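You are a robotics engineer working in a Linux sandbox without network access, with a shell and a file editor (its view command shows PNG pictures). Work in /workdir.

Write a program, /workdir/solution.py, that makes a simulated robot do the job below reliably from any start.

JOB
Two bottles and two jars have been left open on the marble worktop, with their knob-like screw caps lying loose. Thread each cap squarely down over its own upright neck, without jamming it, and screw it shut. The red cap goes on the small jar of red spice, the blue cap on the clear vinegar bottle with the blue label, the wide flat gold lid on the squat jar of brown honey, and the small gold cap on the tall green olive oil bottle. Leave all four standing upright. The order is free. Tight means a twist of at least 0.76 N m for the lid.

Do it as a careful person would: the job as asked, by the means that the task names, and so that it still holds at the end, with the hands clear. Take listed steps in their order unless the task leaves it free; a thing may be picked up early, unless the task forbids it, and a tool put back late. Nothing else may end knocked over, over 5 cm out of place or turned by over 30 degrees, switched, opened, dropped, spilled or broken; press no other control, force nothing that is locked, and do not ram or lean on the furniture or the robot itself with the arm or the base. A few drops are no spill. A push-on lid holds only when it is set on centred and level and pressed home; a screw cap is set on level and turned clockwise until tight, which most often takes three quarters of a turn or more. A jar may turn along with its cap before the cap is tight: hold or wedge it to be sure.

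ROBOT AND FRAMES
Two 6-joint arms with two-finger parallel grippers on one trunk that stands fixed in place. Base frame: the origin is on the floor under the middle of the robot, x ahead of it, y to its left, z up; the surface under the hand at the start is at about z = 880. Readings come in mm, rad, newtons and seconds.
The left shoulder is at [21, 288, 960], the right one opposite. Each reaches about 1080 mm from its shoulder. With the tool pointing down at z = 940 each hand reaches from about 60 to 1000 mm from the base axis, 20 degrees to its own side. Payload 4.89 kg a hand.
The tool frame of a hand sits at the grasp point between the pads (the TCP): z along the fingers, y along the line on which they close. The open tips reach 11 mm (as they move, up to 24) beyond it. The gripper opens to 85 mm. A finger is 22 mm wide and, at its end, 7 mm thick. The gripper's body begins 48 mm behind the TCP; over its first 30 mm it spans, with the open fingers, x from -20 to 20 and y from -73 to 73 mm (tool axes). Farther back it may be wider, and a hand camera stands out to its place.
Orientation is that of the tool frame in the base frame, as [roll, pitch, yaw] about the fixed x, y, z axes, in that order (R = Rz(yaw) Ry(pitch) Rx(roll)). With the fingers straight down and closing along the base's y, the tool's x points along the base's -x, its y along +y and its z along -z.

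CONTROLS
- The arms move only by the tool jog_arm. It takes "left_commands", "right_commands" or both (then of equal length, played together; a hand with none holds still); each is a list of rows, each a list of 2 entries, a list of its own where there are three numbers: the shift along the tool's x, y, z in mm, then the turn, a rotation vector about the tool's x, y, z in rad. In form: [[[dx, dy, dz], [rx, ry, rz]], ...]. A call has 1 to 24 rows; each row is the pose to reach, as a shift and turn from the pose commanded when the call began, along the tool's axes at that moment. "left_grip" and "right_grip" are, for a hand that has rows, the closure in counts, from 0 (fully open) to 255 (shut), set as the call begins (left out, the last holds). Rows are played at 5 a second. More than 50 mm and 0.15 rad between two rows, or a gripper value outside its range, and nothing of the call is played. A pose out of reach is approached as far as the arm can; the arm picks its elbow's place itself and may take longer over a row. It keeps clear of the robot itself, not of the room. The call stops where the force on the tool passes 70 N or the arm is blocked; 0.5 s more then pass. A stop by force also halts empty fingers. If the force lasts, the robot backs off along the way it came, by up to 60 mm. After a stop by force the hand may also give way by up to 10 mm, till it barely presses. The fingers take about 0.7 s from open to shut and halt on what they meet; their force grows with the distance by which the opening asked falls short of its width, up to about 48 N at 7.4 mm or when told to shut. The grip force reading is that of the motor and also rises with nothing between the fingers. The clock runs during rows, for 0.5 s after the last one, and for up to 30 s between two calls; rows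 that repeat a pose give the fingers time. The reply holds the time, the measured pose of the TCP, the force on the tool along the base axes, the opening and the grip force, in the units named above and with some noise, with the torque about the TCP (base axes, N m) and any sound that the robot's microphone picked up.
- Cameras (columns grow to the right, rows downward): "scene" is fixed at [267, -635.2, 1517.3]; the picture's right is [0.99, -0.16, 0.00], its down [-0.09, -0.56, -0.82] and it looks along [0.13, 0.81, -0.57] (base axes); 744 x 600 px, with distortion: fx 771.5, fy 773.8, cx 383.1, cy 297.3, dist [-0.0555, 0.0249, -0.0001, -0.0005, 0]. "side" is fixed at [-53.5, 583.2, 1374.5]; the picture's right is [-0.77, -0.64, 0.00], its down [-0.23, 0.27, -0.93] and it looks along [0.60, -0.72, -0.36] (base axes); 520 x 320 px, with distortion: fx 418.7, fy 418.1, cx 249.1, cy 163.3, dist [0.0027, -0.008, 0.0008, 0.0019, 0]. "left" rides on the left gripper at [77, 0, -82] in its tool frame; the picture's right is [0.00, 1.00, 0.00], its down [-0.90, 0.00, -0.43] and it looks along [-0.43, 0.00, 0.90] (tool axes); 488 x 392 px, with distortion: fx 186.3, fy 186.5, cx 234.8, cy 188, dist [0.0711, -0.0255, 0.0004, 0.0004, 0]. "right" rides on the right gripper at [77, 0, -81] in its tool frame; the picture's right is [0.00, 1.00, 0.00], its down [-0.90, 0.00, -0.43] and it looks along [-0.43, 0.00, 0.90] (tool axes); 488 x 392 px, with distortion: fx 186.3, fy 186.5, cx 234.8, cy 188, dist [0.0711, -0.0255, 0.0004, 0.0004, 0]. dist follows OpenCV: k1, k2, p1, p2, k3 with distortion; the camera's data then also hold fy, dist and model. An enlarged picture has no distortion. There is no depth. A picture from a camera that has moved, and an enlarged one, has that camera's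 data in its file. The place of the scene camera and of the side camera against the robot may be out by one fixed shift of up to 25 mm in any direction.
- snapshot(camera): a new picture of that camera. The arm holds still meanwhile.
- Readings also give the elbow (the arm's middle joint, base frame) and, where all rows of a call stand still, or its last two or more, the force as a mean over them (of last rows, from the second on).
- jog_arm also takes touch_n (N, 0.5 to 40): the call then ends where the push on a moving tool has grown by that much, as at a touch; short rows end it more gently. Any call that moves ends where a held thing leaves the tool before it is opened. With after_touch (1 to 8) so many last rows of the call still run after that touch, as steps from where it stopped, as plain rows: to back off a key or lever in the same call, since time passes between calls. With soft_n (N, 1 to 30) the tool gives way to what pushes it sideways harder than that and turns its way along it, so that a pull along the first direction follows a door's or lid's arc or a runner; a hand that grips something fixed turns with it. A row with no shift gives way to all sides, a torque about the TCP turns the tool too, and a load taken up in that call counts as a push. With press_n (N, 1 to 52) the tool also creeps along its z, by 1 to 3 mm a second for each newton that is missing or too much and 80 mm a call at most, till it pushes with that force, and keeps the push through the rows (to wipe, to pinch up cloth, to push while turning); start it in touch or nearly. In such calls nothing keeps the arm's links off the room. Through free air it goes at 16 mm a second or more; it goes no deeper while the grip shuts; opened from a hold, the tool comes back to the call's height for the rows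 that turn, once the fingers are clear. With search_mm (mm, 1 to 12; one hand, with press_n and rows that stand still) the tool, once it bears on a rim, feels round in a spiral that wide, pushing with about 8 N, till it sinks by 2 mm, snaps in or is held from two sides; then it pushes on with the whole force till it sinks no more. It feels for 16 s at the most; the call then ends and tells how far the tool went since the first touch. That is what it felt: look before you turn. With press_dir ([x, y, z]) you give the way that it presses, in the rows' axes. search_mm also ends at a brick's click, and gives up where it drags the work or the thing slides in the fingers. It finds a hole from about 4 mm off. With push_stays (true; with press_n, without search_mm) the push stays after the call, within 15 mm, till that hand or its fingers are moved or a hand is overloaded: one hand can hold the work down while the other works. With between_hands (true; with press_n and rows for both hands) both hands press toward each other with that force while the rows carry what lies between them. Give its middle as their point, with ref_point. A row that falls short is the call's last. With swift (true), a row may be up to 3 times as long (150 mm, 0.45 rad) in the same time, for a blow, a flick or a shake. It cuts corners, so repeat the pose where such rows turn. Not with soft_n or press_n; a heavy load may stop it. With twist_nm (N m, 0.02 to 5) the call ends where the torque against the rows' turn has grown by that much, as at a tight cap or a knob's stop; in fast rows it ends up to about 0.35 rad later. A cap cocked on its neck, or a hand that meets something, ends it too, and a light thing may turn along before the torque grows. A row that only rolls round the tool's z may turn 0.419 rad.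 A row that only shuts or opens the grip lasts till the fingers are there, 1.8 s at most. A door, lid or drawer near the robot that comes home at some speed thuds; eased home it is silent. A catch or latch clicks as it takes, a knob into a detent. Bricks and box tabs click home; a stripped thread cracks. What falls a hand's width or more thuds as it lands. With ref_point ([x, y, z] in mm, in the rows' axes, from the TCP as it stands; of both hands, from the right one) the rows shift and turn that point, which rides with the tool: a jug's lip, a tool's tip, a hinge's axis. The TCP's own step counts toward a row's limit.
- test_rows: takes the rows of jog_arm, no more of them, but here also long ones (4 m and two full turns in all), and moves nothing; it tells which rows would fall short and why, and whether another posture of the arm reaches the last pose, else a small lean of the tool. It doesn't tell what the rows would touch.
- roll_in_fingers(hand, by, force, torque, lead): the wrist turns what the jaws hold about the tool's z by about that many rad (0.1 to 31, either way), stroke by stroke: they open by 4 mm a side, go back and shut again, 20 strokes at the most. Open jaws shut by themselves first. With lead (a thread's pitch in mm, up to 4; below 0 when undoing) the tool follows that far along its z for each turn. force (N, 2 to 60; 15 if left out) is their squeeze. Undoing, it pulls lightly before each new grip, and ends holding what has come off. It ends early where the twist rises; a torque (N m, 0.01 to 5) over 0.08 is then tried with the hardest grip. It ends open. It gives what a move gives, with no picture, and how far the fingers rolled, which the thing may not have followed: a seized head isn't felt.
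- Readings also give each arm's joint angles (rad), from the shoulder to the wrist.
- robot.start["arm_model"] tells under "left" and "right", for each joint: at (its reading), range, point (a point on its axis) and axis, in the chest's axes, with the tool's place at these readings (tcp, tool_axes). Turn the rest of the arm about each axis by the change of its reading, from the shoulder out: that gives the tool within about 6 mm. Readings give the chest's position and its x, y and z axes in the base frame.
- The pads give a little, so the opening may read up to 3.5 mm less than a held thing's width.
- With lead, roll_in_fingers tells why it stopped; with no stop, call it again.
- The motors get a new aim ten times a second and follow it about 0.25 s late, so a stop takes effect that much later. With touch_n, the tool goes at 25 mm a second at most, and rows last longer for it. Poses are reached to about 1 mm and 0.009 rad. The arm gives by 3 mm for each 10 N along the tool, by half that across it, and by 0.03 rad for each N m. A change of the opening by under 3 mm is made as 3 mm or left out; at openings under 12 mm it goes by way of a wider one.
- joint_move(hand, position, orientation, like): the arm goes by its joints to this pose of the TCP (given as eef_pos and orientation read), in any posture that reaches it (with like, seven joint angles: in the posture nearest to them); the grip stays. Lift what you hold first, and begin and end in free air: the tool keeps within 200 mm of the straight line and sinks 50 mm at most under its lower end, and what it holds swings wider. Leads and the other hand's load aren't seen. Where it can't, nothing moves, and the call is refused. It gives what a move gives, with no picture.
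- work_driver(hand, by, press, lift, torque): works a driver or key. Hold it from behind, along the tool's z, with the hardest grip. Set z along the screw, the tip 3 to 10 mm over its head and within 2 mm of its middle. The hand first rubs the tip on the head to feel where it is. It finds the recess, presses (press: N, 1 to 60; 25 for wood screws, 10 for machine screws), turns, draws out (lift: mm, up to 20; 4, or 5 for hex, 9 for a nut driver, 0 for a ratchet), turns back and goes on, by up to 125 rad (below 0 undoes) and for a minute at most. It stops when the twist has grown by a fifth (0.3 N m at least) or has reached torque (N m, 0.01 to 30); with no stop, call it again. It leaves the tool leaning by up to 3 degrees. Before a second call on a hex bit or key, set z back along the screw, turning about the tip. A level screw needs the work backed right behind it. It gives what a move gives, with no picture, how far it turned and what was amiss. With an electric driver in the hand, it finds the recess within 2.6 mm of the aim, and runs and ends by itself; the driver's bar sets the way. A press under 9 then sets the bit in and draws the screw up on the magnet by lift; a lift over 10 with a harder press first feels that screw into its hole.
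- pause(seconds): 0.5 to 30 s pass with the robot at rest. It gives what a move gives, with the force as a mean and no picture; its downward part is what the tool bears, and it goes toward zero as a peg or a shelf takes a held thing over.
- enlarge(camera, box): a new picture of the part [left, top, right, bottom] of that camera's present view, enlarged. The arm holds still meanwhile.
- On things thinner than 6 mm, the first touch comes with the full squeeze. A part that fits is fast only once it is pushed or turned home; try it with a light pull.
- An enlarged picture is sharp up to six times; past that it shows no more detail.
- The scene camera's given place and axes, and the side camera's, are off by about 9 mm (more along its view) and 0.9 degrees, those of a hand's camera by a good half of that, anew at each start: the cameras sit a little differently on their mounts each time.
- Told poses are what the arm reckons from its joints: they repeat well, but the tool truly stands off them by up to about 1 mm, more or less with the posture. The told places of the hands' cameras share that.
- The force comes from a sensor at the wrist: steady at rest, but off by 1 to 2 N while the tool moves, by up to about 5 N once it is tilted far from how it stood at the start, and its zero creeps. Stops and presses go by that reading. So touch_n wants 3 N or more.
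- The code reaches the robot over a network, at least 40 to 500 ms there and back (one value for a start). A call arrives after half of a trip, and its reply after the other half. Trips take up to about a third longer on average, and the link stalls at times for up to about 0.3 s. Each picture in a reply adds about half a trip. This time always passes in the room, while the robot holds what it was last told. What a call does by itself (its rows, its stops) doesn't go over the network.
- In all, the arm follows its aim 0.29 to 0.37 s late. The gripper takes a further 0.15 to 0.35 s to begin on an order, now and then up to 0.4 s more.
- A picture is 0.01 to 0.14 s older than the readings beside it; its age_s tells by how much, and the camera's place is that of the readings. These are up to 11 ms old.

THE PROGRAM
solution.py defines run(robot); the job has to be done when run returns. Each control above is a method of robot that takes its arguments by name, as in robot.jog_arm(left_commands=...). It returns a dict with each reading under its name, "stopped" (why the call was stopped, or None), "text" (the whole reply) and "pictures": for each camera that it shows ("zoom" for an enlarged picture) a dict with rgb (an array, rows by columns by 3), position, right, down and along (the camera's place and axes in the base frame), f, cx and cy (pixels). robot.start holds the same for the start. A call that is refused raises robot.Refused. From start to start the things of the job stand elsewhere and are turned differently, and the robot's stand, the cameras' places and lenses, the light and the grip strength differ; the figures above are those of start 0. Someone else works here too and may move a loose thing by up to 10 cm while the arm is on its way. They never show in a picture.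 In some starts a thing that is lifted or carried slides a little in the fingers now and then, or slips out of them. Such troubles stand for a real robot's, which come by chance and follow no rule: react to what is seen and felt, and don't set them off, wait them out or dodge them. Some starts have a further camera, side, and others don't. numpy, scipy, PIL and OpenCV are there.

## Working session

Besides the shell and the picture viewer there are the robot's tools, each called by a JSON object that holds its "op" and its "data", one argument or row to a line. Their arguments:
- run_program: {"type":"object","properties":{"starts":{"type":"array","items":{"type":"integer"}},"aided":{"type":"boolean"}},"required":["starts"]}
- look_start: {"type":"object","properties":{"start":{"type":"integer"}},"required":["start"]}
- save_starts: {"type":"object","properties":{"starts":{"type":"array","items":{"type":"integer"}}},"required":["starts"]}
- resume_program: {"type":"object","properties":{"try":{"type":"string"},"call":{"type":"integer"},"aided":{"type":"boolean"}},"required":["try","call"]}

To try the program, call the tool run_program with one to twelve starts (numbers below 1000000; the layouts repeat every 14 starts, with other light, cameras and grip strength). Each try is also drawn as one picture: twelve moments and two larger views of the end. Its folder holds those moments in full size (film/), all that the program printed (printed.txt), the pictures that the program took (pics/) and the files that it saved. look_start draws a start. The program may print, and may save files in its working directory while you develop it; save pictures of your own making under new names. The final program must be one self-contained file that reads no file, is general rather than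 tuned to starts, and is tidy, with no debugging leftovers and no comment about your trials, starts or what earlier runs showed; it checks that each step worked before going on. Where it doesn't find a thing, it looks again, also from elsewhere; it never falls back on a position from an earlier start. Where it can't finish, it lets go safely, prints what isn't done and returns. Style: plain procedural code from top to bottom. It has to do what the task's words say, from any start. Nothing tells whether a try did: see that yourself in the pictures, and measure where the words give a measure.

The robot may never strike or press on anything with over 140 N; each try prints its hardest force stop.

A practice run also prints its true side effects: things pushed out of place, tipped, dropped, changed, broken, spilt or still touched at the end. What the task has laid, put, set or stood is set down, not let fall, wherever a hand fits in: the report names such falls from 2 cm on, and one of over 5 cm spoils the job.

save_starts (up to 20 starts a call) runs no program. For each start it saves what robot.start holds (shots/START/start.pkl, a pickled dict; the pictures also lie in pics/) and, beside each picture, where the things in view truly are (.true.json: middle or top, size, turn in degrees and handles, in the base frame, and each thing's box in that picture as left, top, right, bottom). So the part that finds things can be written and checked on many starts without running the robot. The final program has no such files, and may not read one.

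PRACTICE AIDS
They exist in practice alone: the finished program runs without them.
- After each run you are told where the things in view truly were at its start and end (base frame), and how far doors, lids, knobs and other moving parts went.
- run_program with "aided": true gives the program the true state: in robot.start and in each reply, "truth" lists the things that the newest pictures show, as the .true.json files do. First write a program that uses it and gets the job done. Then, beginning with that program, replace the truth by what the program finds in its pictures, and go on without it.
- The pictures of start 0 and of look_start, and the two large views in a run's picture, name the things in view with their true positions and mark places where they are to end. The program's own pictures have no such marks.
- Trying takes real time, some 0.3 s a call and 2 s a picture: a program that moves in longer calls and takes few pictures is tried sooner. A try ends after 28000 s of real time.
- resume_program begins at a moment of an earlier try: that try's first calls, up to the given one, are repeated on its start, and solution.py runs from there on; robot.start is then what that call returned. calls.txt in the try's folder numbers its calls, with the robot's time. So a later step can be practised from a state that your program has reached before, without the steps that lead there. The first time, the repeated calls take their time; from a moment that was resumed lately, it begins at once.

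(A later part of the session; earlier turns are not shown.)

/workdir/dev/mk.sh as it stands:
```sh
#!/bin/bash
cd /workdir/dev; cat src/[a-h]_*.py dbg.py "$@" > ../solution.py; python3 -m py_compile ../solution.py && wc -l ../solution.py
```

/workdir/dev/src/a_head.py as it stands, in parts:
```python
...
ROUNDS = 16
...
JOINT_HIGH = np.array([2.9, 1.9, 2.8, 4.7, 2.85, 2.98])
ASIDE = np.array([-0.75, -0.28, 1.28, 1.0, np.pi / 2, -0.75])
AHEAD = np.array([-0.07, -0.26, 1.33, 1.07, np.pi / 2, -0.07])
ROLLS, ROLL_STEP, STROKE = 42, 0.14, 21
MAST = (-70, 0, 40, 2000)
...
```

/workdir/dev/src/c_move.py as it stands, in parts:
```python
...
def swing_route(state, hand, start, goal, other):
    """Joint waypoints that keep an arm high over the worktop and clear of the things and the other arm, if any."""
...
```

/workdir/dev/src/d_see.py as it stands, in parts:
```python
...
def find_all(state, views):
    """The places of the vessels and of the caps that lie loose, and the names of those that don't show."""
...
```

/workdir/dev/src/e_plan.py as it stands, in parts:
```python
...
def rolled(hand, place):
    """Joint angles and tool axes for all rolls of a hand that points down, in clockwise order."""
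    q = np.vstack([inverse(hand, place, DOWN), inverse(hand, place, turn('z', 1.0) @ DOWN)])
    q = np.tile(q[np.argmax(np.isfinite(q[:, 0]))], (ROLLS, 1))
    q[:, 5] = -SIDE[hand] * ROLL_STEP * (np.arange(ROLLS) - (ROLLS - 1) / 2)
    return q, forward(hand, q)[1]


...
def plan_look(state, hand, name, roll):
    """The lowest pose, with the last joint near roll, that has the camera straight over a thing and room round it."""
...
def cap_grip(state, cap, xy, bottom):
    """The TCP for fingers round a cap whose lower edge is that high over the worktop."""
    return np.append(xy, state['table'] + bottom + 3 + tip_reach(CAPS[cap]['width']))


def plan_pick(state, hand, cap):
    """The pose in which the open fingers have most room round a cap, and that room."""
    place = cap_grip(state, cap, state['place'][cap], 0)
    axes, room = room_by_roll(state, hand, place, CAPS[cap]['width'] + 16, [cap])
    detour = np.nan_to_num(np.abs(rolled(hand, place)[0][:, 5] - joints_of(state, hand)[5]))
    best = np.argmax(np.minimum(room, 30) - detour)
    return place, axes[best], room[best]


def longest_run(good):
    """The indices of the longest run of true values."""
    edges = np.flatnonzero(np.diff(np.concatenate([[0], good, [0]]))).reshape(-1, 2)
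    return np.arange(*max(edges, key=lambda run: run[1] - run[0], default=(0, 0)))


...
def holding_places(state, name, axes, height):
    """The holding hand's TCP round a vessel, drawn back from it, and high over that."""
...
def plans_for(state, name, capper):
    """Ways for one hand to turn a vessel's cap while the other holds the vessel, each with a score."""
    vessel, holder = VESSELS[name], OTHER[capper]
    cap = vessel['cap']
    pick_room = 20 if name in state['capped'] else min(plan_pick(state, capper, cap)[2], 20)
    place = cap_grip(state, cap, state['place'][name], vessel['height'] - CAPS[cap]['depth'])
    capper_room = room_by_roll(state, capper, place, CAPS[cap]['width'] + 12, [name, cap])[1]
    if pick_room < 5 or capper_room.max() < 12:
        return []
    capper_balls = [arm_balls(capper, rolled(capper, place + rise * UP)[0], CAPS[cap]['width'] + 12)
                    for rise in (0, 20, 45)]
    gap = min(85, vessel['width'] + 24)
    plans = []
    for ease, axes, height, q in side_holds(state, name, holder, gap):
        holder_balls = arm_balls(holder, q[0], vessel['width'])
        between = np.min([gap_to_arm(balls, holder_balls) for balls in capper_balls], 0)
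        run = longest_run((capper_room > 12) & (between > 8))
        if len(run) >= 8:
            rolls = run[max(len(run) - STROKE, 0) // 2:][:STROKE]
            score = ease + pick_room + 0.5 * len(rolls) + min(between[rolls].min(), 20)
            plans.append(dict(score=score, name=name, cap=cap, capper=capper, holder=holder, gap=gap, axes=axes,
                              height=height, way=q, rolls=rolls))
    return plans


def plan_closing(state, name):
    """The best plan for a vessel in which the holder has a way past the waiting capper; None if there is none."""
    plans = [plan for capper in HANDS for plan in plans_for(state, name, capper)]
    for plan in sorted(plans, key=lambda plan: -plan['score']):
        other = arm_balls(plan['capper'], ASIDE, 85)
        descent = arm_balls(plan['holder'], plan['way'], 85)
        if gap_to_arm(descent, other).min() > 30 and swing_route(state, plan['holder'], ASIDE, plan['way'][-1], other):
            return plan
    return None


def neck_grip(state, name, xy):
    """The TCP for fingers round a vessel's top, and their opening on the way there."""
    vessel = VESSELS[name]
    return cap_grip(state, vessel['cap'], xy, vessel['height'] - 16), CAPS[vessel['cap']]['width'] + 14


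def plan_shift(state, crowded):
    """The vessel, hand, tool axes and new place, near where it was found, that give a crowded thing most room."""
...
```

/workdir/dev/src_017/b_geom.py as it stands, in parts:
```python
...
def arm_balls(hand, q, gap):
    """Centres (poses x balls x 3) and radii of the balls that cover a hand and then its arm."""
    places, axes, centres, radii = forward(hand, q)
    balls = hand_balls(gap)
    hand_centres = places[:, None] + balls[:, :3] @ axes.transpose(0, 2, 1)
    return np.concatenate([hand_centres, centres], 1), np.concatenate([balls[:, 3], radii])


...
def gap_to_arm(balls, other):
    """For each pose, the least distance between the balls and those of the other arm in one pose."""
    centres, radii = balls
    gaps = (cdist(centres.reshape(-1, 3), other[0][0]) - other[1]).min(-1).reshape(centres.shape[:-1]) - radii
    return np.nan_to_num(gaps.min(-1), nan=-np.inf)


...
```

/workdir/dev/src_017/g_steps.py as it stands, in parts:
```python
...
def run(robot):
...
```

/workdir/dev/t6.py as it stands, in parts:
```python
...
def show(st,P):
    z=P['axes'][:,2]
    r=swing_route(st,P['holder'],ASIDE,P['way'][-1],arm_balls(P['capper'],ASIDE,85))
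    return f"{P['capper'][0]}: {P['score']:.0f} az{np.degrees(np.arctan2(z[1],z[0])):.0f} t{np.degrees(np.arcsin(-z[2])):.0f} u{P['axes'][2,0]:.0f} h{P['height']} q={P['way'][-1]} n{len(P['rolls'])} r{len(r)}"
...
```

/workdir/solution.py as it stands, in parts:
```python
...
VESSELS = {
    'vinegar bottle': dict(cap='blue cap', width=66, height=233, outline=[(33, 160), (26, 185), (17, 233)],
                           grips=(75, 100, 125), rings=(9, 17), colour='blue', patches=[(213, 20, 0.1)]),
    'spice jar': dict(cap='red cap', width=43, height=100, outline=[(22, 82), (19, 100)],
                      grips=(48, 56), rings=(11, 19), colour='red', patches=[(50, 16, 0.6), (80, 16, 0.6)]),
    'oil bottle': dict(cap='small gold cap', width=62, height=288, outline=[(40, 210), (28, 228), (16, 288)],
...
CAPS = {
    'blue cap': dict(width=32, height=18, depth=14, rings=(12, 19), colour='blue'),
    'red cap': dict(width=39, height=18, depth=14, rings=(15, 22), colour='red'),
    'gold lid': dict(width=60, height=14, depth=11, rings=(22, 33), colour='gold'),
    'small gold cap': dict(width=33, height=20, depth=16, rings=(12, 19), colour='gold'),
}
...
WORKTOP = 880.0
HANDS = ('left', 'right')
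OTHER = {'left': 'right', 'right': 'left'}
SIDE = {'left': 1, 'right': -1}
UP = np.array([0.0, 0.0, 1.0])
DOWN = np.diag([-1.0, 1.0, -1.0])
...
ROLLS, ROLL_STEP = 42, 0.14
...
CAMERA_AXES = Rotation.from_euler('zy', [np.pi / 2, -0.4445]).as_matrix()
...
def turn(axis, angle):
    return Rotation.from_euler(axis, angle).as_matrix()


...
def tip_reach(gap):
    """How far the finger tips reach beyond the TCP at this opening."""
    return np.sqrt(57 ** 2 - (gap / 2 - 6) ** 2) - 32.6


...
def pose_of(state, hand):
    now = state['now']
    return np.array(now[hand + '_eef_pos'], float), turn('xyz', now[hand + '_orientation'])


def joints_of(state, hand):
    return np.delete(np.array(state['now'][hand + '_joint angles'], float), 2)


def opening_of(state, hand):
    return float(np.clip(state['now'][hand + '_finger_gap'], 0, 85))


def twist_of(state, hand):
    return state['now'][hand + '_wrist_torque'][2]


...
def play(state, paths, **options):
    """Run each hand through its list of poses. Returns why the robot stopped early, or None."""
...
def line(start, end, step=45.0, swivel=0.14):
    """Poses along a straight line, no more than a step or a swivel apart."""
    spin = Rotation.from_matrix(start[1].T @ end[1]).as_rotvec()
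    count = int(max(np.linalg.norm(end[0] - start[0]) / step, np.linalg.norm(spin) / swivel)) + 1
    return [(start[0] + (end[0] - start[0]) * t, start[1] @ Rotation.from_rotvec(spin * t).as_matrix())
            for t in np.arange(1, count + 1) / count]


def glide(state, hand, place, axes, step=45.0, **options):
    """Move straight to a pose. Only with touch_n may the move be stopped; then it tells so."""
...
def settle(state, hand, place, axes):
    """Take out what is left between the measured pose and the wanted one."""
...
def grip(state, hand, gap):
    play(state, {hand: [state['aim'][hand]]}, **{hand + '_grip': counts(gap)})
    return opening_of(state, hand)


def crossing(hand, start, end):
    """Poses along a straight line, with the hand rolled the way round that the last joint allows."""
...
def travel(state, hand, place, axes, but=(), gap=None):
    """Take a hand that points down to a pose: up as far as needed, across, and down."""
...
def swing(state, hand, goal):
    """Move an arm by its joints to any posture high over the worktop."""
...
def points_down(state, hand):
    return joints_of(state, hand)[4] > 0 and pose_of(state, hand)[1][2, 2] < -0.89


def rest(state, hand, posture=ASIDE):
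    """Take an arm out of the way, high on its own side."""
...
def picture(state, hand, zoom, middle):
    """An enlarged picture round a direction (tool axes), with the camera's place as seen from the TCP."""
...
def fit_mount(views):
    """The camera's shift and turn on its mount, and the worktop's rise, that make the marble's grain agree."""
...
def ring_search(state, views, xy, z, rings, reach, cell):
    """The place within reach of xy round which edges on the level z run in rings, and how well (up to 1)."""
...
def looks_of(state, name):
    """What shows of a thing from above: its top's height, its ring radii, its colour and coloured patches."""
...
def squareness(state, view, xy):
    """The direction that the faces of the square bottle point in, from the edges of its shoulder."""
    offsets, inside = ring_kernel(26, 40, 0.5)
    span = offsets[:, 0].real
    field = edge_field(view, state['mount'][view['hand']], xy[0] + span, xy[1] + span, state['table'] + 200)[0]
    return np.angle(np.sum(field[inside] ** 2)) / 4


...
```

```bash
cd /workdir/dev && cat > ed.py <<'E'
def sub(f, a, b):
    f = '/workdir/dev/src/' + f
    s = open(f).read()
    assert s.count(a) == 1, (f, s.count(a), a)
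    open(f, 'w').write(s.replace(a, b))
E
python3 - <<'E'
from ed import sub
sub('a_head.py', """ASIDE = np.array([-0.75, -0.28, 1.28, 1.0, np.pi / 2, -0.75])
AHEAD = np.array([-0.07, -0.26, 1.33, 1.07, np.pi / 2, -0.07])
""", """RESTS = np.array([[swivel, -0.27, 1.3, 1.03, np.pi / 2, swivel] for swivel in (-0.75, -0.4, -0.07, 0.25)])
ASIDE = RESTS[0]
""")
sub('e_plan.py', """        if len(run) >= 8:
            rolls = run[max(len(run) - STROKE, 0) // 2:][:STROKE]
            score = ease + pick_room + 0.5 * len(rolls) + min(between[rolls].min(), 20)
            plans.append(dict(score=score, name=name, cap=cap, capper=capper, holder=holder, gap=gap, axes=axes,
                              height=height, way=q, rolls=rolls))
""", """        if len(run) < 8:
            continue
        rolls = run[max(len(run) - STROKE, 0) // 2:][:STROKE]
        passing = np.minimum([gap_to_arm(arm_balls(holder, q, gap), balls).min() for balls in waiting], 120)
        if passing.max() > 40:
            score = ease + pick_room + 0.5 * len(rolls) + min(between[rolls].min(), 20) + 0.1 * passing.max()
            plans.append(dict(score=score, name=name, cap=cap, capper=capper, holder=holder, gap=gap, axes=axes,
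                              height=height, way=q, rolls=rolls, wait=RESTS[passing.argmax()]))
""")
sub('e_plan.py', """    gap = min(85, vessel['width'] + 24)
""", """    waiting = [arm_balls(capper, posture, 85) for posture in RESTS]
    gap = min(85, vessel['width'] + 24)
""")
sub('e_plan.py', """        other = arm_balls(plan['capper'], ASIDE, 85)
        descent = arm_balls(plan['holder'], plan['way'], 85)
        if gap_to_arm(descent, other).min() > 30 and swing_route(state, plan['holder'], ASIDE, plan['way'][-1], other):
""", """        if swing_route(state, plan['holder'], ASIDE, plan['way'][-1], arm_balls(plan['capper'], plan['wait'], 85)):
""")
E
sed -i "s/arm_balls(P\['capper'\],ASIDE,85))/arm_balls(P['capper'],P['wait'],85))/; s/ r{len(r)}\"/ r{len(r)} w{P['wait'][0]} g{gap_to_arm(arm_balls(P['holder'],P['way'],85),arm_balls(P['capper'],P['wait'],85)).min():.0f}\"/" t6.py
export OMP_NUM_THREADS=1 OPENBLAS_NUM_THREADS=1; (python3 t6.py 0 1 3 4 5 6 > /tmp/a.txt &  python3 t6.py 7 8 9 10 11 12 13 > /tmp/b.txt; wait); cat /tmp/a.txt /tmp/b.txt
```

```text
0 vin r: 86 az-30 t4 u1 h75 q=[ 1.    0.27  1.55  0.17 -2.04  0.04] n21 r2 w-0.4 g153 3s
0 spi l: 78 az20 t8 u1 h56 q=[ 0.84 -0.2   1.99  0.07 -2.06  0.07] n21 r2 w-0.75 g241 3s
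0 oil l: 82 az70 t13 u1 h160 q=[ 0.42  0.22  1.53 -0.14 -0.79 -0.23] n21 r2 w-0.75 g295 0s
0 hon SHIFT oil bottle left [-14.36  39.47]
0 hon r: 63 az0 t8 u1 h56 q=[ 0.75 -0.07  1.89  0.06 -2.31  0.13] n13 r2 w-0.75 g239 1s
1 vin r: 86 az-40 t4 u1 h75 q=[ 0.99  0.52  1.2   0.07 -1.86  0.02] n21 r2 w-0.4 g128 2s
1 spi l: 79 az10 t8 u1 h56 q=[ 0.58 -0.45  2.16 -0.01 -1.97  0.06] n21 r2 w-0.75 g327 2s
1 oil l: 83 az68 t4 u1 h160 q=[ 0.45  0.2   1.65  0.18 -0.84 -0.06] n21 r2 w-0.75 g288 1s
1 hon r: 73 az-30 t8 u1 h56 q=[ 0.61 -0.16  1.96  0.09 -1.66  0.01] n15 r2 w-0.75 g289 2s
3 vin r: 85 az-60 t4 u1 h75 q=[ 0.96  0.49  1.24  0.09 -1.48 -0.01] n21 r2 w-0.75 g126 2s
3 spi l: 78 az10 t8 u1 h56 q=[ 0.69 -0.22  2.01  0.06 -2.08  0.08] n21 r2 w-0.75 g275 2s
3 oil l: 84 az15 t4 u1 h90 q=[ 1.07  0.45  1.31  0.08 -2.37  0.07] n21 r2 w-0.07 g97 1s
3 hon r: 74 az-20 t8 u1 h56 q=[ 0.68 -0.16  1.96  0.09 -1.9   0.05] n15 r2 w-0.75 g269 1s
4 vin r: 83 az-30 t8 u1 h125 q=[ 1.1   0.31  1.45  0.03 -2.14  0.09] n21 r2 w-0.07 g122 2s
4 spi l: 78 az10 t8 u1 h56 q=[ 0.73 -0.38  2.12  0.01 -2.12  0.09] n21 r2 w-0.75 g295 2s
4 oil l: 78 az87 t8 u1 h160 q=[ 0.37  0.35  1.41 -0.14 -0.44 -0.3 ] n21 r2 w-0.75 g286 0s
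4 hon r: 74 az-20 t8 u1 h56 q=[ 0.8  -0.17  1.98  0.08 -2.01  0.07] n15 r2 w-0.75 g245 1s
5 vin r: 86 az-50 t4 u1 h75 q=[ 0.96  0.28  1.54  0.18 -1.65  0.01] n21 r2 w-0.75 g122 2s
5 spi l: 78 az20 t8 u1 h56 q=[ 0.62 -0.43  2.15 -0.   -1.84  0.04] n21 r2 w-0.75 g319 2s
5 oil l: 79 az4 t20 u-1 h160 q=[1.16 0.47 1.47 2.85 2.56 0.58] n21 r4 w-0.07 g68 0s
5 hon r: 73 az-10 t8 u1 h56 q=[ 0.83 -0.38  2.12 -0.   -2.22  0.11] n15 r2 w-0.75 g285 2s
6 vin r: 85 az-60 t4 u1 h100 q=[ 1.03  0.51  1.21  0.08 -1.55 -0.  ] n21 r2 w-0.4 g118 2s
6 spi l: 78 az10 t8 u1 h56 q=[ 0.71 -0.46  2.16 -0.03 -2.1   0.08] n21 r2 w-0.75 g313 2s
6 oil r: 84 az9 t20 u1 h125 q=[ 0.91 -0.22  2.37  3.07  2.54 -2.58] n21 r4 w-0.75 g251 1s
6 hon SHIFT oil bottle left [-14.36  39.47]
6 hon l: 72 az20 t8 u1 h56 q=[ 0.81 -0.08  1.9   0.09 -2.03  0.07] n15 r2 w-0.75 g226 2s
7 vin r: 86 az-40 t4 u1 h75 q=[ 0.98  0.3   1.51  0.17 -1.85  0.02] n21 r2 w-0.4 g157 3s
7 spi r: 77 az-30 t8 u1 h56 q=[ 0.81 -0.25  2.03  0.07 -1.86  0.04] n21 r2 w-0.75 g247 3s
7 oil l: 85 az57 t4 u1 h160 q=[ 0.77  0.32  1.48  0.16 -1.35 -0.02] n21 r2 w-0.75 g204 0s
7 hon r: 75 az0 t8 u1 h56 q=[ 0.71 -0.2   2.    0.05 -2.27  0.12] n14 r2 w-0.75 g268 2s
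8 vin r: 85 az-60 t8 u1 h125 q=[ 0.98  0.43  1.29  0.01 -1.51 -0.01] n21 r2 w-0.4 g138 2s
8 spi l: 79 az10 t8 u1 h56 q=[ 0.36 -0.72  2.27 -0.17 -1.75  0.03] n21 r2 w-0.75 g380 2s
8 oil r: 85 az-37 t4 u1 h90 q=[-0.2  -0.61  2.27 -0.01 -0.72 -0.08] n21 r2 w-0.75 g361 1s
8 hon r: 73 az-30 t8 u1 h56 q=[ 0.86 -0.16  1.96  0.09 -1.9   0.05] n15 r2 w-0.75 g229 1s
9 vin r: 86 az-50 t4 u1 h75 q=[ 0.94  0.36  1.43  0.15 -1.64  0.  ] n21 r2 w-0.75 g136 2s
9 spi l: 70 az20 t8 u1 h56 q=[ 0.88 -0.18  1.98  0.07 -2.1   0.08] n21 r2 w-0.75 g231 2s
9 oil l: 78 az18 t4 u1 h90 q=[ 1.18  0.51  1.21  0.04 -2.43  0.08] n21 r2 w-0.07 g73 1s
9 hon r: 64 az0 t4 u1 h56 q=[ 0.69 -0.26  2.08  0.17 -2.26  0.06] n13 r2 w-0.75 g286 1s
10 vin l: 88 az10 t4 u1 h75 q=[ 0.44 -0.77  2.32 -0.09 -1.84  0.02] n21 r2 w-0.75 g384 3s
10 spi l: 78 az20 t8 u1 h56 q=[ 0.9  -0.43  2.15 -0.02 -2.11  0.08] n21 r2 w-0.75 g293 2s
10 oil r: 87 az5 t4 u1 h90 q=[ 0.78 -0.32  2.13  0.13 -2.44  0.08] n21 r3 w-0.75 g283 1s
10 hon SHIFT oil bottle left [-14.36  39.47]
10 hon r: 75 az-10 t8 u1 h56 q=[ 0.82 -0.22  2.01  0.05 -2.21  0.1 ] n14 r2 w-0.75 g249 1s
11 vin r: 77 az-70 t4 u1 h125 q=[ 1.02  0.33  1.47  0.16 -1.37 -0.01] n21 r2 w-0.07 g120 1s
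11 spi l: 69 az10 t13 u-1 h48 q=[ 1.22 -0.33  1.96 -0.37 -2.57 -2.77] n21 r2 w-0.75 g254 2s
11 oil r: 76 az-19 t20 u1 h125 q=[-0.44 -0.86  2.19 -0.71 -0.85 -0.32] n21 r2 w-0.75 g340 1s
11 hon r: 75 az-10 t8 u1 h56 q=[ 0.92 -0.2   2.    0.04 -2.31  0.13] n14 r2 w-0.75 g228 1s
12 vin l: 83 az50 t20 u-1 h125 q=[-0.05 -0.25  1.85 -0.51 -0.72  2.72] n21 r4 w-0.75 g369 2s
12 spi r: 75 az-20 t8 u1 h56 q=[ 1.08 -0.06  1.88  0.06 -2.3   0.13] n16 r2 w-0.75 g169 2s
12 oil l: 82 az78 t13 u1 h160 q=[ 0.6   0.26  1.47 -0.14 -0.84 -0.21] n21 r2 w-0.75 g195 0s
12 hon r: 73 az0 t8 u1 h56 q=[ 0.79 -0.22  2.02  0.03 -2.35  0.14] n13 r2 w-0.75 g255 1s
13 vin r: 77 az-40 t4 u1 h125 q=[ 1.08  0.28  1.54  0.17 -1.95  0.03] n21 r2 w-0.07 g128 2s
13 spi l: 81 az20 t4 u1 h48 q=[ 1.19 -0.45  2.2   0.07 -2.41  0.08] n21 r2 w-0.75 g281 2s
13 oil l: 85 az9 t8 u-1 h125 q=[ 1.16  0.25  1.44 -0.14 -2.56 -2.93] n21 r2 w-0.07 g123 1s
13 hon r: 62 az-30 t4 u1 h56 q=[ 0.77 -0.23  2.07  0.19 -1.82  0.02] n15 r2 w-0.75 g256 1s
```

```bash
cd /workdir/dev && cat > src/f_look.py <<'E'
# ---------------------------------------------------------------- looking round

def look_with_both(state, poses, zoom, middle):
    """Take both hands, high over everything, to their poses, and a picture from each."""
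    paths = {hand: crossing(hand, state['aim'][hand], poses[hand]) + [poses[hand]] * 2 for hand in HANDS}
    if play(state, paths, **{hand + '_grip': 0 for hand in HANDS if hand not in state['carried']}):
        raise RuntimeError('a hand was stopped on its way')
    return [picture(state, hand, zoom, middle) for hand in HANDS]


def calibrate(state):
    """Find how the hands' cameras sit on their mounts, from views of the marble at several rolls and leans."""
    views = []
    for shift in (0, 50):
        for x, y, roll, lean in ((330, 230, 0, -0.35), (570, 230, 0, 0.44), (430, 360, 0, 0), (430, 220, 1.5, 0),
                                 (430, 220, 0, 0), (430, 220, -1.5, 0), (430, 220, -2.7, 0)):
            poses = {hand: (np.array([x, SIDE[hand] * (y + shift), WORKTOP + 395]),
                            turn('z', SIDE[hand] * roll) @ turn('y', lean) @ DOWN) for hand in HANDS}
            views += look_with_both(state, poses, 2, (-0.185, 0, 1))
        mounts = {hand: fit_mount([view for view in views if view['hand'] == hand]) for hand in HANDS}
        if all(mount is not None for mount in mounts.values()):
            state['mount'] = mounts
            state['table'] = WORKTOP + np.mean([mount[6] for mount in mounts.values()])
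            return
    raise RuntimeError('the cameras could not be calibrated')


def survey(state):
    """Find the vessels and the loose caps, looking again from elsewhere if need be. Returns what doesn't show."""
    views = []
    for x, shift in ((480, 0), (390, 60), (540, -50)):
        for y in (320, 180, 40):
            poses = {hand: (np.array([x, y + shift - 450 * (hand == 'right'), state['table'] + 410]), DOWN)
                     for hand in HANDS}
            views += look_with_both(state, poses, 1.4, (-0.1, 0, 1))
        found, missing = find_all(state, views)
        if not missing:
            break
    for name in VESSELS:
        if name in missing or VESSELS[name]['cap'] in missing:
            # The cap may have come off this neck, or fallen onto it.
            capped = state['capped'] ^ {name}
            found_so, missing_so = find_all({**state, 'capped': capped}, views)
            if len(missing_so) < len(missing):
                found, missing, state['capped'] = found_so, missing_so, capped
    state['tight'] &= state['capped']
    for name, xy in found.items():
        if name not in state['place'] or np.linalg.norm(xy - state['place'][name]) > 15:
            state['home'][name] = xy
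    state['place'] = {name: xy for name, xy in state['place'].items() if name in VESSELS} | found
    if found:
        state.setdefault('front', min(xy[0] for xy in found.values()))
    return missing


def sight(state, hand, name, roll=None):
    """Look straight down on a thing and note just where it is; fail if it has been moved."""
    thought = state['place'][name]
    top, rings = looks_of(state, name)[:2]
    for _ in range(3):
        place, axes = plan_look(state, hand, name, joints_of(state, hand)[5] if roll is None else roll)
        travel(state, hand, place, axes)
        settle(state, hand, place, axes)
        view = picture(state, hand, 3 if rings[1] > 25 else 4, UP)
        xy, roundness = ring_search(state, [view], state['place'][name], state['table'] + top, rings, 12, 0.25)
        if roundness < 0.18 or np.linalg.norm(xy - thought) > 8:
            break
        off_centre = np.linalg.norm(xy - state['place'][name])
        state['place'][name] = xy
        if off_centre < 4:
            if name == 'oil bottle':
                state['faces'] = squareness(state, view, xy)
            return
    raise RuntimeError(f'the {name} is no longer where it was seen')


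def trim_mount(state, hand, name):
    """Take out what is left of a camera's sideways error, from looks at one neck under three rolls."""
    rows, seen = [], []
    for roll in (-2.1, 0, 2.1):
        sight(state, hand, name, roll)
        rows.append(np.hstack([np.eye(2), state['aim'][hand][1][:2, :2]]))
        seen.append(state['place'][name])
    fit, misfit = np.linalg.lstsq(np.vstack(rows), np.concatenate(seen))[:2]
    if len(misfit) == 0 or misfit[0] > 4:
        raise RuntimeError(f'the {name} did not stay in place')
    state['mount'][hand][:3] -= np.append(fit[2:], 0) @ CAMERA_AXES
    state['place'][name] = fit[:2]
    state['trimmed'].add(hand)


E
cat > src/g_steps.py <<'E'
# ---------------------------------------------------------------- picking up and setting down

def holds(state, hand, width):
    return width - 5 < opening_of(state, hand) < width + 3


def shut_on(state, hand, name, width):
    grip(state, hand, 0)
    if not holds(state, hand, width):
        raise RuntimeError(f'the fingers missed the {name}')


def rise(state, hand, height):
    """Go straight up to a height over the worktop."""
    place, axes = state['aim'][hand]
    if place[2] < state['table'] + height:
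        glide(state, hand, np.append(place[:2], state['table'] + height), axes, 25)


def come_down(state, hand, name, place, axes, gap):
    """Bring the open fingers down round a thing."""
    travel(state, hand, place + 35 * UP, axes, [name], gap)
    settle(state, hand, place + 35 * UP, axes)
    if glide(state, hand, place, axes, 3, touch_n=5):
        raise RuntimeError(f'the fingers met something on their way down to the {name}')


def set_down(state, hand, place, axes, gap):
    """Lower what the hand holds until the worktop bears it, and let it go."""
    glide(state, hand, place - 3 * UP, axes, 1.5, touch_n=4)
    grip(state, hand, gap)
    rise(state, hand, place[2] - state['table'] + 45)


def make_room(state, crowded):
    """Move a vessel a little, by its top, so that the hands have room at a crowded thing."""
    name, hand, axes, spot = plan_shift(state, crowded)
    rest(state, OTHER[hand])
    sight(state, hand, name)
    place, gap = neck_grip(state, name, state['place'][name])
    come_down(state, hand, name, place, axes, gap)
    shut_on(state, hand, name, gap - 16)
    glide(state, hand, place + 7 * UP, axes, 2)
    glide(state, hand, np.append(spot, place[2] + 7), axes, 3, touch_n=6)
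    state['place'][name] = state['aim'][hand][0][:2]
    set_down(state, hand, np.append(state['place'][name], place[2]), axes, gap)


def pick_cap(state, hand, cap):
    sight(state, hand, cap)
    place, axes, room = plan_pick(state, hand, cap, state['place'][cap])
    if room < 3:
        raise RuntimeError(f'there is no room for the fingers at the {cap}')
    come_down(state, hand, cap, place, axes, CAPS[cap]['width'] + 16)
    shut_on(state, hand, cap, CAPS[cap]['width'])
    state['carried'][hand] = cap
    del state['place'][cap]
    rise(state, hand, 70)


def check_carried(state):
    for hand, cap in list(state['carried'].items()):
        if not holds(state, hand, CAPS[cap]['width']):
            del state['carried'][hand]
            raise RuntimeError(f'the {cap} has slipped out of the fingers')


def put_cap_down(state, hand):
    """Set the cap in a hand down on a free spot near where it lay."""
    cap = state['carried'][hand]
    place, axes = plan_spot(state, hand, cap)
    rest(state, OTHER[hand])
    travel(state, hand, place + 30 * UP, axes)
    set_down(state, hand, place, axes, CAPS[cap]['width'] + 16)
    state['place'][cap] = place[:2]
    del state['carried'][hand]


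# ---------------------------------------------------------------- holding a vessel

def hold_vessel(state, plan):
    """Bring the holding hand down in front of the vessel and, after a last look, close it round the vessel."""
    name, holder, axes = plan['name'], plan['holder'], plan['axes']
    rest(state, plan['capper'], plan['wait'])
    check_carried(state)
    state['failed'][holder].append(plan['way'][0])
    swing(state, holder, plan['way'][-1])
    grip(state, holder, plan['gap'])
    check_carried(state)
    state['hold'] = dict(plan, places=holding_places(state, name, axes, plan['height']))
    back = state['hold']['places'][1]
    glide(state, holder, back + 110 * UP, axes, 20)
    if glide(state, holder, back, axes, 5, touch_n=7):
        raise RuntimeError(f'the hand met something in front of the {name}')
    sight(state, plan['capper'], name)
    closed, back, _ = state['hold']['places'] = holding_places(state, name, axes, plan['height'])
    settle(state, holder, back, axes)
    if glide(state, holder, closed, axes, 4, touch_n=6):
        raise RuntimeError(f'the fingers met something on their way to the {name}')
    settle(state, holder, closed, axes)
    grip(state, holder, VESSELS[name]['width'] + 4)
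    shut_on(state, holder, name, VESSELS[name]['width'])
    state['failed'][holder].pop()


def release_vessel(state):
    """Open the holding hand and take it back and up the way it came."""
    hold = state['hold']
    holder, axes = hold['holder'], hold['axes']
    _, back, high = hold['places']
    grip(state, holder, hold['gap'])
    if state['aim'][holder][0][2] < back[2] + 10:
        glide(state, holder, back, axes, 12)
    glide(state, holder, high, axes, 25)
    state['hold'] = None


def withdraw(state):
    """Take both hands out of the way, whatever they were in the middle of; a loose cap stays in its hand."""
    for hand in HANDS:
        if points_down(state, hand):
            if hand not in state['carried'] and state['now'][hand + '_gripper_force'] > 15:
                grip(state, hand, opening_of(state, hand) + 12)
            rise(state, hand, 330)
    if state['hold']:
        rest(state, state['hold']['capper'], state['hold']['wait'])
        release_vessel(state)
    for hand in sorted(HANDS, key=lambda hand: points_down(state, hand)):
        rest(state, hand)
    check_carried(state)


# ---------------------------------------------------------------- screwing a cap on

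def over_neck(state, plan, bottom):
    """The TCP for fingers round a cap whose lower edge is that high over the rim, and the tool axes of a stroke."""
    name = plan['name']
    place = cap_grip(state, plan['cap'], state['place'][name], VESSELS[name]['height'] + bottom)
    return place, rolled(plan['capper'], place)[1][plan['rolls']]


def roll_index(state, hand, stroke):
    return int(np.argmax([np.trace(axes.T @ pose_of(state, hand)[1]) for axes in stroke]))


def press(state, hand, rows, force, **options):
    play(state, {hand: [state['aim'][hand]] * rows}, press_n=force, **options)


def twist(state, hand, poses, limit, **options):
    """Turn through these poses. Returns whether the twist has grown by the limit."""
    stopped = play(state, {hand: poses}, twist_nm=limit, **options)
    if stopped and 'torque grew' not in state['now']['text']:
        raise RuntimeError(f'the {hand} hand was stopped while it turned a cap')
    return bool(stopped)


def seat_cap(state, plan):
    """Lower the cap level over the neck; where it bears on the rim, feel for the way in."""
    name, cap, hand = plan['name'], plan['cap'], plan['capper']
    sight(state, hand, name)
    rim, stroke = over_neck(state, plan, 0)
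    entered = rim[2] - CAPS[cap]['depth'] / 2 + 1
    axes = stroke[len(stroke) // 2]
    travel(state, hand, rim + 38 * UP, axes, [name])
    glide(state, hand, rim + 8 * UP, axes, 10)
    settle(state, hand, rim + 8 * UP, axes)
    check_carried(state)
    press(state, hand, 16, 6)
    if pose_of(state, hand)[0][2] > entered:
        press(state, hand, 8, 8, search_mm=7)
    check_carried(state)
    if pose_of(state, hand)[0][2] > entered:
        raise RuntimeError(f'the {cap} would not go over the neck')
    del state['carried'][hand]
    state['capped'].add(name)


def regrip(state, plan, place, stroke, end):
    """Open the fingers a little, roll to one end of a stroke, and shut them level on the cap."""
    hand, cap = plan['capper'], plan['cap']
    grip(state, hand, CAPS[cap]['width'] + 12)
    start = roll_index(state, hand, stroke)
    order = np.linspace(start, end, abs(end - start) + 1).round().astype(int)
    poses = line(state['aim'][hand], (place, stroke[start])) + [(place, stroke[k]) for k in order]
    if play(state, {hand: poses + poses[-1:]}):
        raise RuntimeError(f'the {hand} hand was stopped on its way')
    settle(state, hand, place, stroke[end])
    shut_on(state, hand, cap, CAPS[cap]['width'])


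def tighten(state, plan):
    """Turn slowly on. Returns whether the cap has taken its twist, or has stood firm while the grip slipped."""
    hand, cap = plan['capper'], CAPS[plan['cap']]
    idle, firm = twist_of(state, hand), 0
    for _ in range(6):
        place, axes = state['aim'][hand]
        wanting = cap['twist'] - (twist_of(state, hand) - idle)
        if wanting < 0.03 or twist(state, hand, [(place, axes @ turn('z', 0.01 * k)) for k in range(1, 16)], wanting):
            return True
        if firm or twist_of(state, hand) - idle > cap['firm']:
            firm += 1
        if firm == 3:
            break
    return firm > 0


def screw_down(state, plan):
    """Turn the cap clockwise, stroke by stroke, until the twist rises; then slowly on until it is tight."""
    cap, hand = plan['cap'], plan['capper']
    place, stroke = over_neck(state, plan, 1.5 - CAPS[cap]['depth'])
    turned = 0
    while turned < 15:
        regrip(state, plan, place, stroke, 0)
        press(state, hand, 4, 6)
        level = np.append(place[:2], state['aim'][hand][0][2])
        snug = twist(state, hand, [(level, axes) for axes in stroke[1:]], 0.15, press_n=6)
        turned += max(roll_index(state, hand, stroke), 1) * ROLL_STEP
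        if snug and turned < 2.5:
            raise RuntimeError(f'the {cap} binds too early')
        if snug:
            regrip(state, plan, place, stroke, 0)
            if tighten(state, plan):
                return
    raise RuntimeError(f'the {cap} turns without getting tight')


def top_of_cap(state, plan):
    """Feel, with shut fingers, how far the top of the cap is over the vessel's rim."""
    hand, rim = plan['capper'], VESSELS[plan['name']]['height']
    grip(state, hand, CAPS[plan['cap']]['width'] + 12)
    rise(state, hand, rim + 50)
    grip(state, hand, 0)
    press(state, hand, 12, 5)
    top = pose_of(state, hand)[0][2] - tip_reach(0) - state['table'] - rim
    rise(state, hand, rim + 60)
    return top


def close_vessel(state, plan):
    rest(state, plan['holder'])
    pick_cap(state, plan['capper'], plan['cap'])
    hold_vessel(state, plan)
    seat_cap(state, plan)
    screw_down(state, plan)
    if not -3 < top_of_cap(state, plan) < 8:
        raise RuntimeError(f"the {plan['cap']} does not sit squarely")
    state['tight'].add(plan['name'])


def take_cap_off(state, plan):
    """Undo a cap that did not go on well and lift it off, so that it can be set on anew."""
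    name, cap, hand = plan['name'], plan['cap'], plan['capper']
    rest(state, plan['holder'])
    hold_vessel(state, plan)
    place, stroke = over_neck(state, plan, 25)
    travel(state, hand, place, stroke[-1], [name])
    top = top_of_cap(state, plan)
    if top < -3:
        state['capped'].remove(name)
        raise RuntimeError(f'there is no cap on the {name}')
    place = over_neck(state, plan, max(top - CAPS[cap]['height'], -CAPS[cap]['depth']) + 1.5)[0]
    come_down(state, hand, name, place, stroke[-1], CAPS[cap]['width'] + 12)
    for _ in range(8):
        regrip(state, plan, place, stroke, len(stroke) - 1)
        twist(state, hand, [(place, axes) for axes in stroke[-2::-1]], 1.6)
        if not glide(state, hand, place + 24 * UP, state['aim'][hand][1], 1.5, touch_n=6):
            state['capped'].remove(name)
            state['carried'][hand] = cap
            return
    raise RuntimeError(f'the {cap} will not come off')


# ---------------------------------------------------------------- the job

def next_step(state, missing):
    """Work on the first open vessel that the hands have room for, or make room."""
    names = [name for name in VESSELS if name not in state['tight'] and VESSELS[name]['cap'] not in missing]
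    if not names or any(name in VESSELS for name in missing):
        raise RuntimeError('no sight of the ' + ' or the '.join(missing))
    for hand, name in (('left', 'oil bottle'), ('right', 'vinegar bottle')):
        if hand not in state['trimmed']:
            rest(state, OTHER[hand])
            trim_mount(state, hand, name)
    for name in names:
        plan = plan_closing(state, name)
        if plan:
            return (take_cap_off if name in state['capped'] else close_vessel)(state, plan)
    make_room(state, names[0])


def one_round(state):
    """Look round and take the next step. Returns whether there is nothing more to do."""
    if state['mount']:
        withdraw(state)
    else:
        calibrate(state)
    state['missing'] = survey(state)
    if state['carried']:
        put_cap_down(state, *state['carried'])
    elif state['round'] >= ROUNDS - 3 or (len(state['tight']) == len(VESSELS)):
        withdraw(state)
        return True
    else:
        next_step(state, state['missing'])
    return False


def run(robot):
    state = dict(robot=robot, now=robot.start, table=WORKTOP, mount=None, trimmed=set(), place={}, home={}, missing=[],
                 capped=set(), tight=set(), carried={}, hold=None, failed={hand: [] for hand in HANDS})
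    state['aim'] = {hand: pose_of(state, hand) for hand in HANDS}
    for state['round'] in range(ROUNDS):
        try:
            if one_round(state):
                break
        except (RuntimeError, robot.Refused) as trouble:
            print('Trouble:', trouble)
    for name, vessel in VESSELS.items():
        done = name in state['tight'] and name not in state['missing']
        print(f"The {vessel['cap']} is {'tight' if done else 'NOT known to be tight'} on the {name}.")
E
python3 - <<'E'
from ed import sub
sub('e_plan.py', '''def plan_pick(state, hand, cap):
    """The pose in which the open fingers have most room round a cap, and that room."""
    place = cap_grip(state, cap, state['place'][cap], 0)
''', '''def plan_pick(state, hand, cap, xy):
    """The pose in which the open fingers have most room round a cap that lies at xy, and that room."""
    place = cap_grip(state, cap, xy, 0)
''')
sub('e_plan.py', "min(plan_pick(state, capper, cap)[2], 20)", "min(plan_pick(state, capper, cap, state['place'][cap])[2], 20)")
sub('e_plan.py', '''def longest_run(''', '''def plan_spot(state, hand, cap):
    """The pose in which to set a cap down with room round it, as near as may be to where it lay."""
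    for shift in sorted(itertools.product(range(-60, 61, 20), range(-200, 201, 20)), key=np.linalg.norm):
        xy = state['home'][cap] + shift
        if state['front'] - 5 < xy[0] < state['front'] + 90:
            place, axes, room = plan_pick(state, hand, cap, xy)
            if room > 18:
                return place, axes
    raise RuntimeError(f'there is no free spot for the {cap}')


def longest_run(''')
E
cat > dbg.py <<'E'


import pickle, traceback, sys, re
np.set_printoptions(suppress=True, linewidth=200)
DBG_VIEWS = []
DBG_MAX_TROUBLES = 4
DBG_LOG = open('log.txt', 'w', buffering=1)
DBG_S = {'n': 0, 'truth': {}, 'troubles': 0}
_print = print
def L(*a): _print(*a, file=DBG_LOG)
def print(*a):
    L('PRINT', *a); _print(*a)
    if str(a[0]).startswith('Trouble'):
        L('TB', ' < '.join(f'{f.name}:{f.lineno}' for f in traceback.extract_tb(sys.exc_info()[2])[::-1]))
        DBG_S['state']['robot'].snapshot(camera='scene')
        DBG_S['troubles'] += 1
        if DBG_S['troubles'] >= DBG_MAX_TROUBLES: raise ValueError('stop')
def DBG_truth(r, near=None):
    out = []
    for t in r.get('truth') or []:
        n = t['name']
        if n == 'lid': n = {32: 'blue', 39: 'red', 60: 'LID', 33: 'gold'}.get(int(round(sorted(t['size'])[1])), 'lid?' + str(t['size']))
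        v = (*t.get('centre', t.get('top', [0, 0, 0])), t.get('yaw', 0), t.get('tilt', 0))
        old = DBG_S['truth'].get(n)
        if old is None or max(abs(a - b) for a, b in zip(v, old)) >= 1:
            DBG_S['truth'][n] = v
            if old is None: out.append(f'{n[:9]}=({",".join(f"{x:.0f}" for x in v)})'); continue
            d = max(abs(a - b) for a, b in zip(v[:3], old[:3]))
            out.append(f'{n[:9]}{"!" if d > 8 else ":"}({",".join(f"{x:.0f}" for x in v)})')
    return ' '.join(out)
class DBG_Robot:
    def __init__(self, robot):
        self.r = robot; self.start = robot.start; self.Refused = robot.Refused
        L('T', DBG_truth(robot.start))
    def __getattr__(self, name):
        def call(**k):
            DBG_S['n'] += 1
            who = [f.name for f in traceback.extract_stack()[:-1] if f.filename.endswith('solution.py') and not f.name.startswith(('DBG', '<', 'run', 'one_round', 'next_step', 'play', 'wrapped', 'close_vessel'))]
            opts = {a: (round(b, 2) if isinstance(b, float) else b) for a, b in k.items() if not a.endswith('commands') and a not in ('box', 'position', 'orientation')}
            if 'like' in opts: opts['like'] = np.delete(np.round(opts['like'], 2), 2).tolist()
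            try: r = getattr(self.r, name)(**k)
            except self.Refused as e:
                L('C', DBG_S['n'], '/'.join(who), name, opts, 'REFUSED', e); raise
            s = ''
            if 'left_eef_pos' in r and name in ('jog_arm', 'joint_move'):
                for h in HANDS:
                    if h + '_commands' in k or k.get('hand') == h:
                        s += f" {h[0].upper()}{r[h + '_eef_pos']} y{r[h + '_orientation'][2]:.2f} F{r[h + '_force']} T{r[h + '_wrist_torque'][2]} g{r[h + '_finger_gap']}/{r[h + '_gripper_force']:.0f}"
                    else:
                        s += f" ({h[0]} F{np.linalg.norm(r[h + '_force']):.0f} g{r[h + '_finger_gap']:.0f})"
            txt = [l for l in r['text'].split('\n') if l.strip() and not l.startswith(('left_', 'right_', 'chest', 'clock', 'left joints', 'right joints'))]
            L('C', DBG_S['n'], r.get('clock'), '/'.join(who), opts if opts else '', s, DBG_truth(r), txt if txt and name != 'enlarge' else '')
            return r
        return call
def DBG_wrap(name, after):
    inner = globals()[name]
    def wrapped(*a, **k):
        out = inner(*a, **k); after(out, *a); return out
    globals()[name] = wrapped
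def DBG_view(view, state, *a):
    DBG_S['state'] = state
    v = {k: x for k, x in view.items() if k != 'rgb'}
    v.update(png=cv2.imencode('.png', view['rgb'])[1], clock=state['now']['clock'], caller=sys._getframe(2).f_code.co_name, call=DBG_S['n'],
             place=dict(state['place']), capped=set(state['capped']), carried=dict(state['carried']), table=state['table'],
             mount={h: m.copy() for h, m in (state['mount'] or {}).items()}, truth=dict(DBG_S['truth']))
    DBG_VIEWS.append(v)
def DBG_plan(P, state, name):
    if not P: return L('PLAN', name, None)
    z = P['axes'][:, 2]
    L('PLAN', name, f"{P['capper']}: {P['score']:.0f} az{np.degrees(np.arctan2(z[1],z[0])):.0f} t{np.degrees(np.arcsin(-z[2])):.0f} u{P['axes'][2,0]:.0f} h{P['height']} n{len(P['rolls'])} w{P['wait'][0]}", P['way'][-1].round(2))
def DBG_ring(out, state, views, xy, *a):
    if len(views) == 1: L('SIGHT', out[0].round(1), (out[0] - xy).round(1), round(out[1], 2))
    else: DBG_S.setdefault('cands', []).append(f'{out[1]:.2f}@{out[0][0]:.0f},{out[0][1]:.0f}')
DBG_wrap('picture', DBG_view)
DBG_wrap('plan_closing', DBG_plan)
DBG_wrap('ring_search', DBG_ring)
DBG_wrap('find', lambda out, state, views, name, found: L('FIND', name, None if out is None else out.round(1), *DBG_S.pop('cands', [])))
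DBG_wrap('fit_mount', lambda out, views: L('MOUNT', None if out is None else out.round(4)))
DBG_wrap('plan_shift', lambda out, *a: L('SHIFT', out[0], out[1], out[3].round(1)))
DBG_wrap('top_of_cap', lambda out, *a: L('TOP', round(out, 1)))
DBG_wrap('tighten', lambda out, *a: L('TIGHTEN', out))
DBG_wrap('trim_mount', lambda out, state, hand, name: L('TRIM', hand, state['mount'][hand].round(3), state['place'][name].round(1), state.get('faces')))
DBG_run = run
def run(robot):
    try: DBG_run(DBG_Robot(robot))
    except Exception:
        L('CRASH', traceback.format_exc()); _print(traceback.format_exc()[-300:])
    pickle.dump(DBG_VIEWS, open('views.pkl', 'wb'))
E
./mk.sh; python3 -m pyflakes ../solution.py 2>/dev/null | head; python3 -c "
import json,glob
t=json.load(open(glob.glob('/workdir/shots/0/pics/*scene.true.json')[0]))
print(t.keys()); [print(x) for x in t['things']]"
```

```text
1302 ../solution.py
dict_keys(['time_s', 'things'])
{'name': 'spice jar', 'centre': [447.0, -11.0, 930.0], 'size': [43.0, 43.0, 100.0], 'yaw': 130.0, 'tilt': 0, 'foot_top_z': [880.0, 980.0], 'box': [437, 356, 477, 442]}
{'name': 'honey jar', 'centre': [536.0, 95.0, 928.0], 'size': [70.0, 70.0, 96.0], 'yaw': -90.0, 'tilt': 0, 'foot_top_z': [880.0, 976.0], 'box': [477, 293, 535, 381]}
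{'name': 'bottle of white vinegar', 'centre': [492.0, -223.0, 996.0], 'size': [66.0, 66.0, 233.0], 'yaw': 58.0, 'tilt': 0, 'foot_top_z': [880.0, 1113.0], 'box': [516, 390, 606, 606]}
{'name': 'olive oil bottle', 'centre': [522.0, 183.0, 1024.0], 'size': [62.0, 62.0, 288.0], 'yaw': -110.0, 'tilt': 0, 'foot_top_z': [880.0, 1168.0], 'box': [453, 128, 509, 338]}
{'name': 'lid', 'centre': [370.0, -100.0, 889.0], 'size': [32.0, 32.0, 18.0], 'yaw': 90.0, 'tilt': 0, 'foot_top_z': [880.0, 898.0], 'box': [390, 475, 419, 508]}
```

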